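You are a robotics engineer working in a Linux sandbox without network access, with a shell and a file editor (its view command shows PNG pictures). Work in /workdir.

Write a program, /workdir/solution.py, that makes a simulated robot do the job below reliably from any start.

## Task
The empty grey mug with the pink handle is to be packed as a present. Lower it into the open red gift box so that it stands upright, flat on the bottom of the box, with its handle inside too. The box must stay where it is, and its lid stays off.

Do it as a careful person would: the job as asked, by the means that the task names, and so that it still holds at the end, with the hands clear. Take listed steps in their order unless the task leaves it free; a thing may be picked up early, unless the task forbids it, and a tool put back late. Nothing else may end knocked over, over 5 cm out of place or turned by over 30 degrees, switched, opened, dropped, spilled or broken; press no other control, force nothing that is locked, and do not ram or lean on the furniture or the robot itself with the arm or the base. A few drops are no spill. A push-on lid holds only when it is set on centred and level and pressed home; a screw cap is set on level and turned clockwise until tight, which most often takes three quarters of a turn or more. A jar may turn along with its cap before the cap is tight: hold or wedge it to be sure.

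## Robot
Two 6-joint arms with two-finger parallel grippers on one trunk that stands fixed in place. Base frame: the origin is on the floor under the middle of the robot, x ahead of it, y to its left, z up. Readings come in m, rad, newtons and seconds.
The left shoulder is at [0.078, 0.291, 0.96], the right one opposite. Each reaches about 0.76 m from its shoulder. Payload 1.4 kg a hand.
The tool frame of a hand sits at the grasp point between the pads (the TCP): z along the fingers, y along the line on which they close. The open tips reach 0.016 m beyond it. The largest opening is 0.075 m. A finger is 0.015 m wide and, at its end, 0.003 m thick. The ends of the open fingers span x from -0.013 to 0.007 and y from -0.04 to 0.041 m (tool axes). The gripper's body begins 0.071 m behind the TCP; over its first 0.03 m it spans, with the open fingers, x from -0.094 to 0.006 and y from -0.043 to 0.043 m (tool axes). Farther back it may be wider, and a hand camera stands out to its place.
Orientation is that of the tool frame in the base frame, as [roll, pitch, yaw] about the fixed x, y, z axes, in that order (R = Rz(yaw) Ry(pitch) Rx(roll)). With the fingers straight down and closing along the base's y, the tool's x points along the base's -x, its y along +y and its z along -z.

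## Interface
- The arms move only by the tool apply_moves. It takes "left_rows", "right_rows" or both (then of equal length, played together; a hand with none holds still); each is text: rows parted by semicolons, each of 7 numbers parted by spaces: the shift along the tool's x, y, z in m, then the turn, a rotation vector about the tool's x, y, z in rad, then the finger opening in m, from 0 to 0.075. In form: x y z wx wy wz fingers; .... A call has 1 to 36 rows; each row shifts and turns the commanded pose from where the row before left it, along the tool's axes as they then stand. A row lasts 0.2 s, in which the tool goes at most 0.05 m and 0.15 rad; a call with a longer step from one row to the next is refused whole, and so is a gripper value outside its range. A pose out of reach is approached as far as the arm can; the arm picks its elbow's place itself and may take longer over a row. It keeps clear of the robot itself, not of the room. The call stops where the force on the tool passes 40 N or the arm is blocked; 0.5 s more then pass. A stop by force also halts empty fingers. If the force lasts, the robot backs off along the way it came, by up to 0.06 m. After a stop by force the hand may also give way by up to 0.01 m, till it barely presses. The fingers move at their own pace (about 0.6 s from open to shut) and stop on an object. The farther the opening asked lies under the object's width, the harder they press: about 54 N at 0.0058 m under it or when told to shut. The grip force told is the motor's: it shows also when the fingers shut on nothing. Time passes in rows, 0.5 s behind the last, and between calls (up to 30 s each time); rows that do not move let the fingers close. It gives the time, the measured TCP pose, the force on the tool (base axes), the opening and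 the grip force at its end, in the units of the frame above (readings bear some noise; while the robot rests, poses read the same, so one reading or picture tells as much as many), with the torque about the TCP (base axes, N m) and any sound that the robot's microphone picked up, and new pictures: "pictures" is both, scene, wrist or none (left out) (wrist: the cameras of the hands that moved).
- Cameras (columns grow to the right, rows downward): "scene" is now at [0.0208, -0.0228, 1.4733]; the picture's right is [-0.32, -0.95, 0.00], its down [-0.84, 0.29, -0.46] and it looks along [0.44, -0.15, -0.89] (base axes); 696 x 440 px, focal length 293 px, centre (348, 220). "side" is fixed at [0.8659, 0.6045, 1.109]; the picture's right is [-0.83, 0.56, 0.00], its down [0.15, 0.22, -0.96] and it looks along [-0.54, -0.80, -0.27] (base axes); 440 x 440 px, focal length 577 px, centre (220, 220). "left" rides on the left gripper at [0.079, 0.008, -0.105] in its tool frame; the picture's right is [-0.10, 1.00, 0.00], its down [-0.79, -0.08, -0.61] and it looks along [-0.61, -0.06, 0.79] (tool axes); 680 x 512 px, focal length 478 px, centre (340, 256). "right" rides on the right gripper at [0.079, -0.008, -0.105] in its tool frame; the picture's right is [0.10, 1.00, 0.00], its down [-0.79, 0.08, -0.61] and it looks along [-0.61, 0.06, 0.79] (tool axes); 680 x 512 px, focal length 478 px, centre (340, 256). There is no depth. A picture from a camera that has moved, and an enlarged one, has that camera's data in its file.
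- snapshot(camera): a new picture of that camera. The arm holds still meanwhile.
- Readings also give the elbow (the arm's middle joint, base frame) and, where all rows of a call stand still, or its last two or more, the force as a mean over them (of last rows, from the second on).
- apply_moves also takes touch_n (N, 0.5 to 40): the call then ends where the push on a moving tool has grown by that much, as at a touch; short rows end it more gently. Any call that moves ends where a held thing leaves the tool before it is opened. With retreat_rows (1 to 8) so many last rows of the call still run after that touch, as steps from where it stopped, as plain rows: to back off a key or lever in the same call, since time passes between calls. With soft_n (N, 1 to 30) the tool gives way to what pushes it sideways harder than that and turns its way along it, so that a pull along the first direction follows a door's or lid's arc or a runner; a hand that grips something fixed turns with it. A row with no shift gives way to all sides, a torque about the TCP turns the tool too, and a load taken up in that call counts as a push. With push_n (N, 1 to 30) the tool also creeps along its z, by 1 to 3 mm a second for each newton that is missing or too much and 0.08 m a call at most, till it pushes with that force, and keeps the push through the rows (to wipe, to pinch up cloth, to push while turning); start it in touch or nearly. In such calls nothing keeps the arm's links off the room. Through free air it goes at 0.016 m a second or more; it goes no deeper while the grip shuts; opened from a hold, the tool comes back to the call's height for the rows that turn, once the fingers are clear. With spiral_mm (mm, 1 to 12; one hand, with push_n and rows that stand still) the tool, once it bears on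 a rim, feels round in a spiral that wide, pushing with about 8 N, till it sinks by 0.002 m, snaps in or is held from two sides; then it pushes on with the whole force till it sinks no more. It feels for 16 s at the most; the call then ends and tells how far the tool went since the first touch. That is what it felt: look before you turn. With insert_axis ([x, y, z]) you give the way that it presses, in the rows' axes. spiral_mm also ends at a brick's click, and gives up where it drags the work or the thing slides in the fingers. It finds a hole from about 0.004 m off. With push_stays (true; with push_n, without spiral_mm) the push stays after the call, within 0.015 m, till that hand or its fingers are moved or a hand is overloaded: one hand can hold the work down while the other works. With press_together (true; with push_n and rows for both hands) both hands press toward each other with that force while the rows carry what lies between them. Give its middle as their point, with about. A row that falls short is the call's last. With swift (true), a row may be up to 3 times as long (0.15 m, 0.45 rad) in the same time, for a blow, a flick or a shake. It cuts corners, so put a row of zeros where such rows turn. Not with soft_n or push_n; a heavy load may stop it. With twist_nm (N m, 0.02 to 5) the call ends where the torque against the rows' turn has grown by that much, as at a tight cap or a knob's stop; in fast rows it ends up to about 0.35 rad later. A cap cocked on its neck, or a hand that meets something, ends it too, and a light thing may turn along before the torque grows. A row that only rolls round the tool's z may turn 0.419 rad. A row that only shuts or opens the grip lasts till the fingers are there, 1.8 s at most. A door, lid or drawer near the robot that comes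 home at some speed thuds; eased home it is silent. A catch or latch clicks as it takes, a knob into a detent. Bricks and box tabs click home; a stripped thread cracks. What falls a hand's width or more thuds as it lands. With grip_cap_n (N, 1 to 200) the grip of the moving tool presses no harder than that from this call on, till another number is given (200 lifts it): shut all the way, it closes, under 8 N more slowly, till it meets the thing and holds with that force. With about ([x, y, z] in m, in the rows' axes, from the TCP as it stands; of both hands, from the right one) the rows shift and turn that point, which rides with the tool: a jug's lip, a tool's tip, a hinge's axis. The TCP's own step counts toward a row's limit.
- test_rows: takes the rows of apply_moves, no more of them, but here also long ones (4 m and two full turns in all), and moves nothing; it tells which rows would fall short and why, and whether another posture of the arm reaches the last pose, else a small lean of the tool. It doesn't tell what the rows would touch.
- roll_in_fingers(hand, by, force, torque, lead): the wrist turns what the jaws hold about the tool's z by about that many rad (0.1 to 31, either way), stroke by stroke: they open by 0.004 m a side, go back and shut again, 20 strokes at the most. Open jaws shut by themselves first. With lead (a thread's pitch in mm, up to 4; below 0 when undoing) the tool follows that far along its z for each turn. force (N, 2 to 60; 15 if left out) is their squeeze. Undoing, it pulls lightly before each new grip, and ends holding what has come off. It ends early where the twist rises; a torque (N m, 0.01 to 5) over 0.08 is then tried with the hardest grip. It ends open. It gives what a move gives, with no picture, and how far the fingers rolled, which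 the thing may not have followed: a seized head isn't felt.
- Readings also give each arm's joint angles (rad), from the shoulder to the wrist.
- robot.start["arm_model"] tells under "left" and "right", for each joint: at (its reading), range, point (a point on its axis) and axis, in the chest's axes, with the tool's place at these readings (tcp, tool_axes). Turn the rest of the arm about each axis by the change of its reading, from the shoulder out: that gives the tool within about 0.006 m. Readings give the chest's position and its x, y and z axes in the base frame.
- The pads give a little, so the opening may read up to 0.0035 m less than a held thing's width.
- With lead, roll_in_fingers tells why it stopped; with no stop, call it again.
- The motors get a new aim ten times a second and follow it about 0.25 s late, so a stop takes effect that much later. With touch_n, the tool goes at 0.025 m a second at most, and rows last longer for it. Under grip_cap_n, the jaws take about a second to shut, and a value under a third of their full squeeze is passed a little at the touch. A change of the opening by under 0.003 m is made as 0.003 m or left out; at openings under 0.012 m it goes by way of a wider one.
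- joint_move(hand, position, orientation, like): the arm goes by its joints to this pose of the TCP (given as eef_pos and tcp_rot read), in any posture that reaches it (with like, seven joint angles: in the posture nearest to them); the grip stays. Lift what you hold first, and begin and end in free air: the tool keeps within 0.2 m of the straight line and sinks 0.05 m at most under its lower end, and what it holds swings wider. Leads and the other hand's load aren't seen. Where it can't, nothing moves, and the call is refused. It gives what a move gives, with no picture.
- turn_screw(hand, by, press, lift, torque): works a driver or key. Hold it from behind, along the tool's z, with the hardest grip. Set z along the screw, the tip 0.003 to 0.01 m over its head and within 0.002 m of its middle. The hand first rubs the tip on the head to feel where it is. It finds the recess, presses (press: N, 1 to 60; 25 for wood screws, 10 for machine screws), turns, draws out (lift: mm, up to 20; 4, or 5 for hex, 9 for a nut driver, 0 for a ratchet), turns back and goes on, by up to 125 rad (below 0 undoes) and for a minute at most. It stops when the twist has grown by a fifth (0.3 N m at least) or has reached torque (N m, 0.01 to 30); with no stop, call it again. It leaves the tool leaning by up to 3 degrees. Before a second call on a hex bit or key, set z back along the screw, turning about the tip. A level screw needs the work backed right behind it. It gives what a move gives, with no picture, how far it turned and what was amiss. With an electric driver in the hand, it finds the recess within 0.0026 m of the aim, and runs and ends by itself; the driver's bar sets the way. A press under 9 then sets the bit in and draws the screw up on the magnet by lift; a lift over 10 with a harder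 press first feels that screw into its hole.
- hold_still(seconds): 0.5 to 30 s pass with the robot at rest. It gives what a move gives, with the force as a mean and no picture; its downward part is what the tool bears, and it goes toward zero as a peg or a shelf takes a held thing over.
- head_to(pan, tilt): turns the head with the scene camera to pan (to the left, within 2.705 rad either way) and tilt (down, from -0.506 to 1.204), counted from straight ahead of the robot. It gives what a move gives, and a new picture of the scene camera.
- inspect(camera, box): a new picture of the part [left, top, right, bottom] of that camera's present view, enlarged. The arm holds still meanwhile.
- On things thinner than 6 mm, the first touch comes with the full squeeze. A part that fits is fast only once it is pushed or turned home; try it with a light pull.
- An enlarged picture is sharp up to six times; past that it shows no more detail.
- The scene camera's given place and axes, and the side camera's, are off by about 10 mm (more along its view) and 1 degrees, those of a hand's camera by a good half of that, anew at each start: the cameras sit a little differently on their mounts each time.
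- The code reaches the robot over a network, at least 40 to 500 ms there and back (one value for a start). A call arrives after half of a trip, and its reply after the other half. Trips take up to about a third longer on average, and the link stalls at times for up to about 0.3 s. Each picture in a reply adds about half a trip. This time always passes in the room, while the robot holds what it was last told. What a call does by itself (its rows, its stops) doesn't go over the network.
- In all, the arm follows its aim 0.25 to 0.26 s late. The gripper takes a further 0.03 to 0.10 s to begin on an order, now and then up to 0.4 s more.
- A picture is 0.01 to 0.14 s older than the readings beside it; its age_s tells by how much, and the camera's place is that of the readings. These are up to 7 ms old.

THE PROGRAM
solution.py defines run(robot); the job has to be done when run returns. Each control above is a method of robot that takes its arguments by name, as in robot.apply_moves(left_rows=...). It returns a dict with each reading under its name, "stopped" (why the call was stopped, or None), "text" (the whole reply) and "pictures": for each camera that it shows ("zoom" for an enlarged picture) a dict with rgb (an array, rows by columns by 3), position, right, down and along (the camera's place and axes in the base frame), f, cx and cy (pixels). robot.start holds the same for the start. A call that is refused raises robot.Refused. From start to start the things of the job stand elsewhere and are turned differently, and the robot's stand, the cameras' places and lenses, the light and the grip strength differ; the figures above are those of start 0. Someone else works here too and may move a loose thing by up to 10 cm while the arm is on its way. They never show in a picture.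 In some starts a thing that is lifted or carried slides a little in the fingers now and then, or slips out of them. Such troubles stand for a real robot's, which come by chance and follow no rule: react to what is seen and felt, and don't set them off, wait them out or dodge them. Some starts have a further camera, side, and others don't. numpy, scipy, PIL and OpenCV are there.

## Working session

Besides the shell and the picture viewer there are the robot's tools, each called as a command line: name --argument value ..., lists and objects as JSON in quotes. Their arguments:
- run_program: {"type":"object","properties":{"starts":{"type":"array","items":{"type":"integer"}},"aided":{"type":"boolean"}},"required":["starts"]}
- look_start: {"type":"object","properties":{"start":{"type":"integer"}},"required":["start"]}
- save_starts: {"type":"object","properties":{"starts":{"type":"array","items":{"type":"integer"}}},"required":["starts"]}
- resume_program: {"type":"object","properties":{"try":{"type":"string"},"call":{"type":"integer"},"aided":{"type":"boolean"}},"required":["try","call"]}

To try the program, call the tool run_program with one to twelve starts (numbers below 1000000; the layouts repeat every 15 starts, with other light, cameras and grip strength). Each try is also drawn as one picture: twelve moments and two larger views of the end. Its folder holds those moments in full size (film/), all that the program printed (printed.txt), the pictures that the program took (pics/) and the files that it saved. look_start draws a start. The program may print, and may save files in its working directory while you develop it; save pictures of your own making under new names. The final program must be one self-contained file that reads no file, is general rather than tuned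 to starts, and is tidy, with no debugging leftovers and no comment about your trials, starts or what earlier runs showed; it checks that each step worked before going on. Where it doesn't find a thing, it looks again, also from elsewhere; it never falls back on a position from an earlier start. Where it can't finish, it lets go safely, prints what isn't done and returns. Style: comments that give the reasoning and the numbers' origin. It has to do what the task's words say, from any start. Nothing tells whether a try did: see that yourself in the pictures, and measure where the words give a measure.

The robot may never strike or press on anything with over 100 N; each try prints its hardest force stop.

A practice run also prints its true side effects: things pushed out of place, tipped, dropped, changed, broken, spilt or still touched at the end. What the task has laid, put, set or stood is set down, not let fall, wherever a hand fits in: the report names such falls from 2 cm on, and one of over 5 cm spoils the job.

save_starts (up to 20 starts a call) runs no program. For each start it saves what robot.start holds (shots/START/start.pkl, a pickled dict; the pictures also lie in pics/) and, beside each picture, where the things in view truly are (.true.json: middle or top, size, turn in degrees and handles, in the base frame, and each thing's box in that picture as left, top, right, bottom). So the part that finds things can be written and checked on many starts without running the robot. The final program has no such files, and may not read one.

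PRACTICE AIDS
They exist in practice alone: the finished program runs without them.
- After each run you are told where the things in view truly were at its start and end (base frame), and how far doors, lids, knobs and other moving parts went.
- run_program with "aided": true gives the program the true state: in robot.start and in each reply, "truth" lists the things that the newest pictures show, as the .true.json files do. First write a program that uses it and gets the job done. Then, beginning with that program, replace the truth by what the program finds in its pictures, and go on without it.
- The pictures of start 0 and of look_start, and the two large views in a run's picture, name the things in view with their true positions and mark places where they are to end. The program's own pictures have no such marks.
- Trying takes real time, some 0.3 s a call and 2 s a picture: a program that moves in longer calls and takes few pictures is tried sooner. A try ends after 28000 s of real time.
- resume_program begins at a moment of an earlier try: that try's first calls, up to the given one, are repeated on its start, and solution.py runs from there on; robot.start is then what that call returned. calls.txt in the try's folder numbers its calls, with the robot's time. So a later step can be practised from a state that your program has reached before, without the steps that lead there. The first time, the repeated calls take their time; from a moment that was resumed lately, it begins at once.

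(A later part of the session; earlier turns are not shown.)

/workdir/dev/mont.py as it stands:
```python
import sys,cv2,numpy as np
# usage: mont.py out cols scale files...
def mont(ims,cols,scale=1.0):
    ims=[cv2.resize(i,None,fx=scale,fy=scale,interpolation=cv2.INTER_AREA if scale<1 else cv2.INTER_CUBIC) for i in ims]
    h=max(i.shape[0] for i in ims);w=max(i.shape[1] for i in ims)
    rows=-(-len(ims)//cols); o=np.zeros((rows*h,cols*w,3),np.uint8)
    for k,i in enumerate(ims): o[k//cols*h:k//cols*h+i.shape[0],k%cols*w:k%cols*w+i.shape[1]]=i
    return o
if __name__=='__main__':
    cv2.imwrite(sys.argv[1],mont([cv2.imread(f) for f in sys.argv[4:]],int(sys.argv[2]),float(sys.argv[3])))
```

```bash
cd /workdir; for s in 14 4 10; do echo == $s; grep -v "find_\|measure_mount\|survey |" runs/009_start$s/detail.txt | cut -c1-210 | head -42; done
```

```text
== 14
 > survey packed False ('mug', [0.686, -0.023, 0.8], -64.0, 0, 0.75) ('box', [0.546, -0.244, 0.798], 149.0, 0, 0.75)
 > plan cost 19.2 right side -1 tilt 60 swing -20 handle -49 play 12.9
 > staging cost 7.0 right tilt 56 to [530.4, -58.9, 750.3] -34
fit007 c11 locate_hand | 0.98/107 | cam[-16.0, -10.0, 2.0] [3.2, 1.0, -0.2]
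fit008 c13 locate_hand | 0.94/88 | cam[-3.0, 1.0, 0.0] [0.2, -0.4, 0.6]
fit009 c17 locate_hand | 0.66/56 | cam[-0.0, 0.0, -2.0] [-0.2, 0.9, 0.2]
  ## take trouble: the hand's camera doesn't find the mug where it was
Starting over: the hand's camera doesn't find the mug where it was.
 > survey packed False ('mug', [0.686, -0.023, 0.8], -64.0, 0, 0.75) ('box', [0.546, -0.244, 0.798], 149.0, 0, 0.75)
 > plan cost 31.7 right side -1 tilt 68 swing -20 handle -49 play 11.8
 > staging cost 8.7 left tilt 60 to [530.5, -59.0, 750.3] -86
fit014 c27 locate_hand | 1.00/115 | cam[-9.0, 0.0, -4.0] [1.3, 2.2, -1.0]
fit015 c29 locate_hand | 0.63/62 | cam[11.0, -5.0, -4.0] [-1.0, -0.7, 0.3]
  ## take trouble: the hand's camera doesn't find the mug where it was
Starting over: the hand's camera doesn't find the mug where it was.
 > survey packed False ('mug', [0.686, -0.023, 0.8], -64.0, 0, 0.75) ('box', [0.546, -0.244, 0.798], 149.0, 0, 0.75)
 > plan cost 31.7 right side -1 tilt 68 swing -20 handle -49 play 11.8
 > staging cost 8.7 left tilt 60 to [530.5, -59.0, 750.3] -86
fit020 c39 locate_hand | 0.99/108 | cam[-0.0, -0.0, 0.0] [-0.0, 0.0, -0.1]
fit021 c41 locate_hand | 0.69/64 | cam[1.0, -1.0, -3.0] [-1.6, -0.6, -0.2]
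  ## take trouble: the hand's camera doesn't find the mug where it was
Starting over: the hand's camera doesn't find the mug where it was.
 > survey packed False ('mug', [0.686, -0.023, 0.8], -64.0, 0, 0.75) ('box', [0.546, -0.244, 0.798], 149.0, 0, 0.75)
 > plan cost 31.7 right side -1 tilt 68 swing -20 handle -49 play 11.8
 > staging cost 8.7 left tilt 60 to [530.5, -59.0, 750.3] -86
fit026 c51 locate_hand | 1.00/112 | cam[0.0, 0.0, -0.0] [0.0, -0.1, 0.1]
fit027 c53 locate_hand | 0.80/111 | cam[-2.0, -1.0, -0.0] [-0.1, 0.0, -0.6]
fit028 c56 locate_hand | 0.64/78 | cam[-1.0, 1.0, -1.0] [-0.2, -0.5, 0.0]
  ## take trouble: the hand's camera doesn't find the mug where it was
Starting over: the hand's camera doesn't find the mug where it was.
 > survey packed False ('mug', [0.686, -0.023, 0.8], -64.0, 0, 0.75) ('box', [0.546, -0.244, 0.798], 149.0, 0, 0.75)
 > plan cost 31.6 right side -1 tilt 68 swing -20 handle -49 play 11.8
 > staging cost 8.9 left tilt 60 to [530.3, -58.9, 750.3] -86
fit033 c66 locate_hand | 1.00/110 | cam[1.0, 2.0, 0.0] [0.1, 0.1, 0.6]
fit034 c68 locate_hand | 0.59/58 | cam[13.0, -6.0, -5.0] [-2.2, -0.8, 0.5]
  ## take trouble: the hand's camera doesn't find the mug where it was
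Starting over: the hand's camera doesn't find the mug where it was.
 > survey packed False ('mug', [0.686, -0.023, 0.8], -64.0, 0, 0.75) ('box', [0.546, -0.244, 0.798], 149.0, 0, 0.75)
 > plan cost 31.7 right side -1 tilt 68 swing -20 handle -49 play 11.8
 > staging cost 8.8 left tilt 60 to [530.6, -59.0, 750.3] -86
fit039 c78 locate_hand | 0.97/109 | cam[-0.0, -1.0, 0.0] [-0.1, -0.1, -0.2]
fit040 c80 locate_hand | 0.60/62 | cam[7.0, -3.0, -4.0] [-1.7, -0.8, 0.2]
== 4
 > survey packed False ('mug', [0.634, 0.052, 0.8], -112.0, 0, 0.75)
 > plan cost 18.4 right side -1 tilt 64 swing -8 handle -117 play 13.0
 > staging cost 7.1 left tilt 44 to [588.4, 20.5, 750.3] -86
fit007 c11 locate_hand | 0.97/129 | cam[-2.0, 0.0, -1.0] [1.4, 0.9, -0.3]
fit008 c13 locate_hand | 0.95/108 | cam[-2.0, -4.0, -0.0] [-0.0, 0.1, -1.4]
fit009 c16 locate_hand | 0.89/90 | cam[0.0, -0.0, 0.0] [-0.1, -0.0, -0.0]
fit010 c20 check_grip | 0.82/80 p[638.0, 65.1, 750.7] y-92 l0.9 d[4.5, -0.4, 0.5]
 > take c20 t29 mug [638.0, 65.0, 751.0] inbox [163.3, 151.6, 1.0] yaw -141 lean 0.9 w 8.4 Fz 1.6 spare 44 TRUE mug [639.0, 51.0] y-107 tilt 1 foot 0 box [653.0, -156.0] y-41 clear -142
 > lift c21 t32 mug [636.0, 68.0, 760.0] inbox [164.2, 155.4, 10.0] yaw -141 lean 0.8 w 8.1 Fz -5.5 spare 42 TRUE mug [638.0, 55.0] y-107 tilt 2 foot 3 box [653.0, -156.0] y-41 clear -145
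fit011 c23 check_grip | 0.77/81 p[634.6, 71.4, 770.9] y-92 l2.1 d[1.3, 1.6, -0.9]
fit012 c25 check_grip | 0.78/81 p[589.4, 24.2, 778.4] y-87 l0.8 d[-0.1, 0.0, -0.0]
 > carry c25 t35 mug [589.0, 24.0, 778.0] inbox [100.6, 161.2, 28.7] yaw -136 lean 0.8 w 8.1 Fz -3.3 spare 62 off [1.0, 3.7, 3.1] TRUE mug [593.0, 13.0] y-101 tilt 1 foot 24 box [653.0, -156.0] y-41 clear -145
 > let_go c40 t55 mug [585.0, 21.0, 787.0] inbox [95.5, 162.1, 36.9] yaw -135 lean 1.4 w 19.1 Fz -1.9 spare 56 TRUE mug [596.0, 10.0] y-100 tilt 0 foot 0 box [653.0, -156.0] y-41 clear -141
 > survey packed False ('mug', [0.596, 0.01, 0.8], -100.0, 0, 0.75)
 > plan cost 6.5 right side -1 tilt 56 swing 4 handle -116 play 13.4
fit017 c49 locate_hand | 0.94/115 | cam[-5.0, -4.0, 0.0] [0.0, 2.1, 0.4]
fit018 c51 locate_hand | 0.91/110 | cam[-2.0, 2.0, -0.0] [-0.0, 0.0, 0.9]
fit019 c55 locate_hand | 0.57/75 | cam[-0.0, 3.0, 1.0] [-0.3, 0.2, 1.0]
  ## take trouble: the hand's camera doesn't find the mug where it was
Starting over: the hand's camera doesn't find the mug where it was.
 > survey packed False ('mug', [0.596, 0.01, 0.8], -100.0, 0, 0.75)
 > plan cost 6.5 right side -1 tilt 56 swing 4 handle -116 play 13.4
fit024 c64 locate_hand | 0.92/112 | cam[2.0, -2.0, 0.0] [0.0, 0.0, -0.7]
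fit025 c66 locate_hand | 0.87/110 | cam[-2.0, 2.0, -0.0] [-0.0, -0.0, 0.9]
fit026 c69 locate_hand | 0.68/77 | cam[-1.0, 1.0, -0.0] [0.0, -0.5, 0.5]
  ## take trouble: the hand's camera doesn't find the mug where it was
Starting over: the hand's camera doesn't find the mug where it was.
 > survey packed False ('mug', [0.596, 0.01, 0.8], -100.0, 0, 0.75)
 > plan cost 6.5 right side -1 tilt 56 swing 4 handle -116 play 13.4
fit031 c78 locate_hand | 0.93/112 | cam[2.0, -2.0, 1.0] [0.0, 0.1, -0.8]
fit032 c80 locate_hand | 0.89/110 | cam[-2.0, 2.0, -0.0] [-0.1, 0.0, 0.9]
fit033 c84 locate_hand | 0.56/77 | cam[-2.0, -1.0, -0.0] [-0.2, 0.1, 0.7]
  ## take trouble: the hand's camera doesn't find the mug where it was
Starting over: the hand's camera doesn't find the mug where it was.
 > survey packed False ('mug', [0.596, 0.01, 0.8], -100.0, 0, 0.75)
 > plan cost 6.5 right side -1 tilt 56 swing 4 handle -116 play 13.4
fit038 c93 locate_hand | 0.90/113 | cam[2.0, -2.0, -0.0] [0.1, 0.0, -0.8]
fit039 c95 locate_hand | 0.89/110 | cam[-2.0, 2.0, 0.0] [-0.0, -0.1, 0.9]
fit040 c99 locate_hand | 0.66/77 | cam[-2.0, -0.0, 1.0] [-0.7, 0.3, 0.9]
  ## take trouble: the hand's camera doesn't find the mug where it was
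Starting over: the hand's camera doesn't find the mug where it was.
 > survey packed False ('mug', [0.596, 0.01, 0.8], -100.0, 0, 0.75)
== 10
 > survey packed False ('mug', [0.677, 0.061, 0.8], -70.0, 0, 0.75)
 > staging cost 21.8 left tilt 52 to [595.1, 43.7, 750.7] -66
fit007 c11 locate_hand | 1.00/116 | cam[1.0, -1.0, 1.0] [-0.6, 0.9, -0.2]
fit008 c13 locate_hand | 0.95/112 | cam[-2.0, -2.0, -0.0] [-0.1, 0.0, -0.8]
fit009 c16 locate_hand | 0.84/79 | cam[0.0, -0.0, 1.0] [0.5, 0.2, 0.0]
fit010 c19 check_grip | 0.81/73 p[678.6, 73.8, 752.1] y-49 l2.5 d[8.6, 0.1, 1.4]
 > take c19 t27 mug [679.0, 74.0, 752.0] inbox [153.4, 162.1, 2.8] yaw -99 lean 2.5 w 8.5 Fz 2.3 spare 45 TRUE mug [686.0, 62.0] y-63 tilt 2 foot -1 box [703.0, -146.0] y-131 clear -146
 > lift c20 t30 mug [675.0, 76.0, 757.0] inbox [152.8, 166.8, 8.1] yaw -99 lean 1.5 w 7.8 Fz -5.0 spare 44 TRUE mug [685.0, 64.0] y-61 tilt 2 foot 1 box [703.0, -146.0] y-131 clear -148
fit011 c22 check_grip | 0.82/72 p[675.3, 77.0, 772.1] y-49 l2.1 d[2.7, -0.5, -1.1]
fit012 c24 check_grip | 0.89/72 p[600.6, 48.8, 780.5] y-65 l0.6 d[-0.1, -0.1, -0.4]
 > carry c24 t32 mug [601.0, 49.0, 780.0] inbox [83.9, 205.5, 31.1] yaw -115 lean 0.6 w 7.8 Fz -4.3 spare 84 off [5.6, 5.2, 4.8] TRUE mug [607.0, 37.0] y-77 tilt 1 foot 27 box [703.0, -146.0] y-131 clear -187
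 > let_go c39 t50 mug [590.0, 44.0, 789.0] inbox [73.8, 210.6, 39.3] yaw -116 lean 1.6 w 18.5 Fz -2.9 spare 83 TRUE mug [608.0, 30.0] y-74 tilt 0 foot 0 box [703.0, -146.0] y-131 clear -182
 > survey packed False ('mug', [0.608, 0.03, 0.8], -74.0, 0, 0.75)
 > plan cost 24.8 right side -1 tilt 68 swing 24 handle -110 play 12.1
 > staging cost 20.7 left tilt 48 to [602.5, 45.0, 750.8] -73
fit017 c49 locate_hand | 1.00/124 | cam[3.0, 2.0, -0.0] [-0.4, -0.2, 0.9]
fit018 c51 locate_hand | 0.88/113 | cam[-1.0, 0.0, -0.0] [-0.1, 0.0, -0.2]
fit019 c54 locate_hand | 0.87/79 | cam[-0.0, 0.0, -0.0] [-0.2, 0.1, -0.0]
fit020 c57 check_grip | 0.84/75 p[606.5, 42.4, 750.6] y-53 l0.4 d[3.9, -2.5, -0.2]
 > take c57 t76 mug [606.0, 42.0, 751.0] inbox [82.6, 195.9, 1.4] yaw -103 lean 0.4 w 8.5 Fz 2.7 spare 76 TRUE mug [612.0, 29.0] y-70 tilt 1 foot 0 box [703.0, -146.0] y-131 clear -179
 > lift c58 t78 mug [604.0, 45.0, 756.0] inbox [82.9, 199.4, 6.6] yaw -103 lean 0.8 w 8.1 Fz -6.0 spare 72 TRUE mug [610.0, 31.0] y-70 tilt 1 foot 1 box [703.0, -146.0] y-131 clear -182
fit021 c60 check_grip | 0.89/73 p[602.0, 47.2, 775.2] y-53 l1.2 d[0.6, 0.9, -0.7]
fit022 c62 check_grip | 0.84/73 p[609.5, 40.7, 795.8] y-73 l2.8 d[0.0, -0.1, 0.2]
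 > carry c62 t81 mug [610.0, 41.0, 796.0] inbox [83.2, 192.5, 46.5] yaw -123 lean 2.8 w 8.1 Fz -2.7 spare 50 off [7.0, -4.3, 20.0] TRUE mug [606.0, 23.0] y-90 tilt 3 foot 43 box [703.0, -146.0] y-131 clear -176
 > let_go c77 t99 mug [599.0, 45.0, 788.0] inbox [79.7, 203.3, 38.5] yaw -123 lean 1.4 w 19.2 Fz -2.4 spare 40 TRUE mug [604.0, 27.0] y-90 tilt 0 foot 0 box [703.0, -146.0] y-131 clear -180
 > survey packed False ('mug', [0.604, 0.027, 0.8], -90.0, 0, 0.75)
 > plan cost 18.9 right side -1 tilt 64 swing 8 handle -110 play 11.9
 > staging cost 19.0 left tilt 40 to [603.0, 57.3, 750.6] -73
fit027 c87 locate_hand | 0.95/114 | cam[2.0, -4.0, -5.0] [-0.6, 2.9, -1.1]
fit028 c89 locate_hand | 0.80/61 | cam[2.0, 7.0, -4.0] [2.2, 1.3, 0.5]
fit029 c94 locate_hand | 0.61/74 | cam[-4.0, -7.0, 0.0] [-0.7, -1.0, -0.1]
  ## take trouble: the hand's camera doesn't find the mug where it was
Starting over: the hand's camera doesn't find the mug where it was.
 > survey packed False ('mug', [0.604, 0.027, 0.8], -90.0, 0, 0.75)
 > plan cost 15.2 right side -1 tilt 64 swing 12 handle -114 play 13.3
 > staging cost 15.1 left tilt 40 to [602.9, 57.6, 750.6] -73
fit034 c104 locate_hand | 0.96/111 | cam[-3.0, -7.0, 4.0] [-1.9, -1.2, -0.4]
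fit035 c106 locate_hand | 0.86/64 | cam[-2.0, -4.0, 2.0] [-0.8, 1.4, 0.0]
fit036 c110 locate_hand | 0.62/71 | cam[1.0, 2.0, -1.0] [0.4, -1.0, 0.2]
  ## take trouble: the hand's camera doesn't find the mug where it was
Starting over: the hand's camera doesn't find the mug where it was.
 > survey packed False ('mug', [0.604, 0.027, 0.8], -90.0, 0, 0.75)
```

```bash
cd /workdir; python3 dev/mont.py /tmp/a.png 3 0.85 runs/009_start14/fit0{09,15,21,27,28}_* runs/009_start4/fit0{19,26}_* runs/009_start10/fit0{28,29}_*
```

```text
(no output)
```

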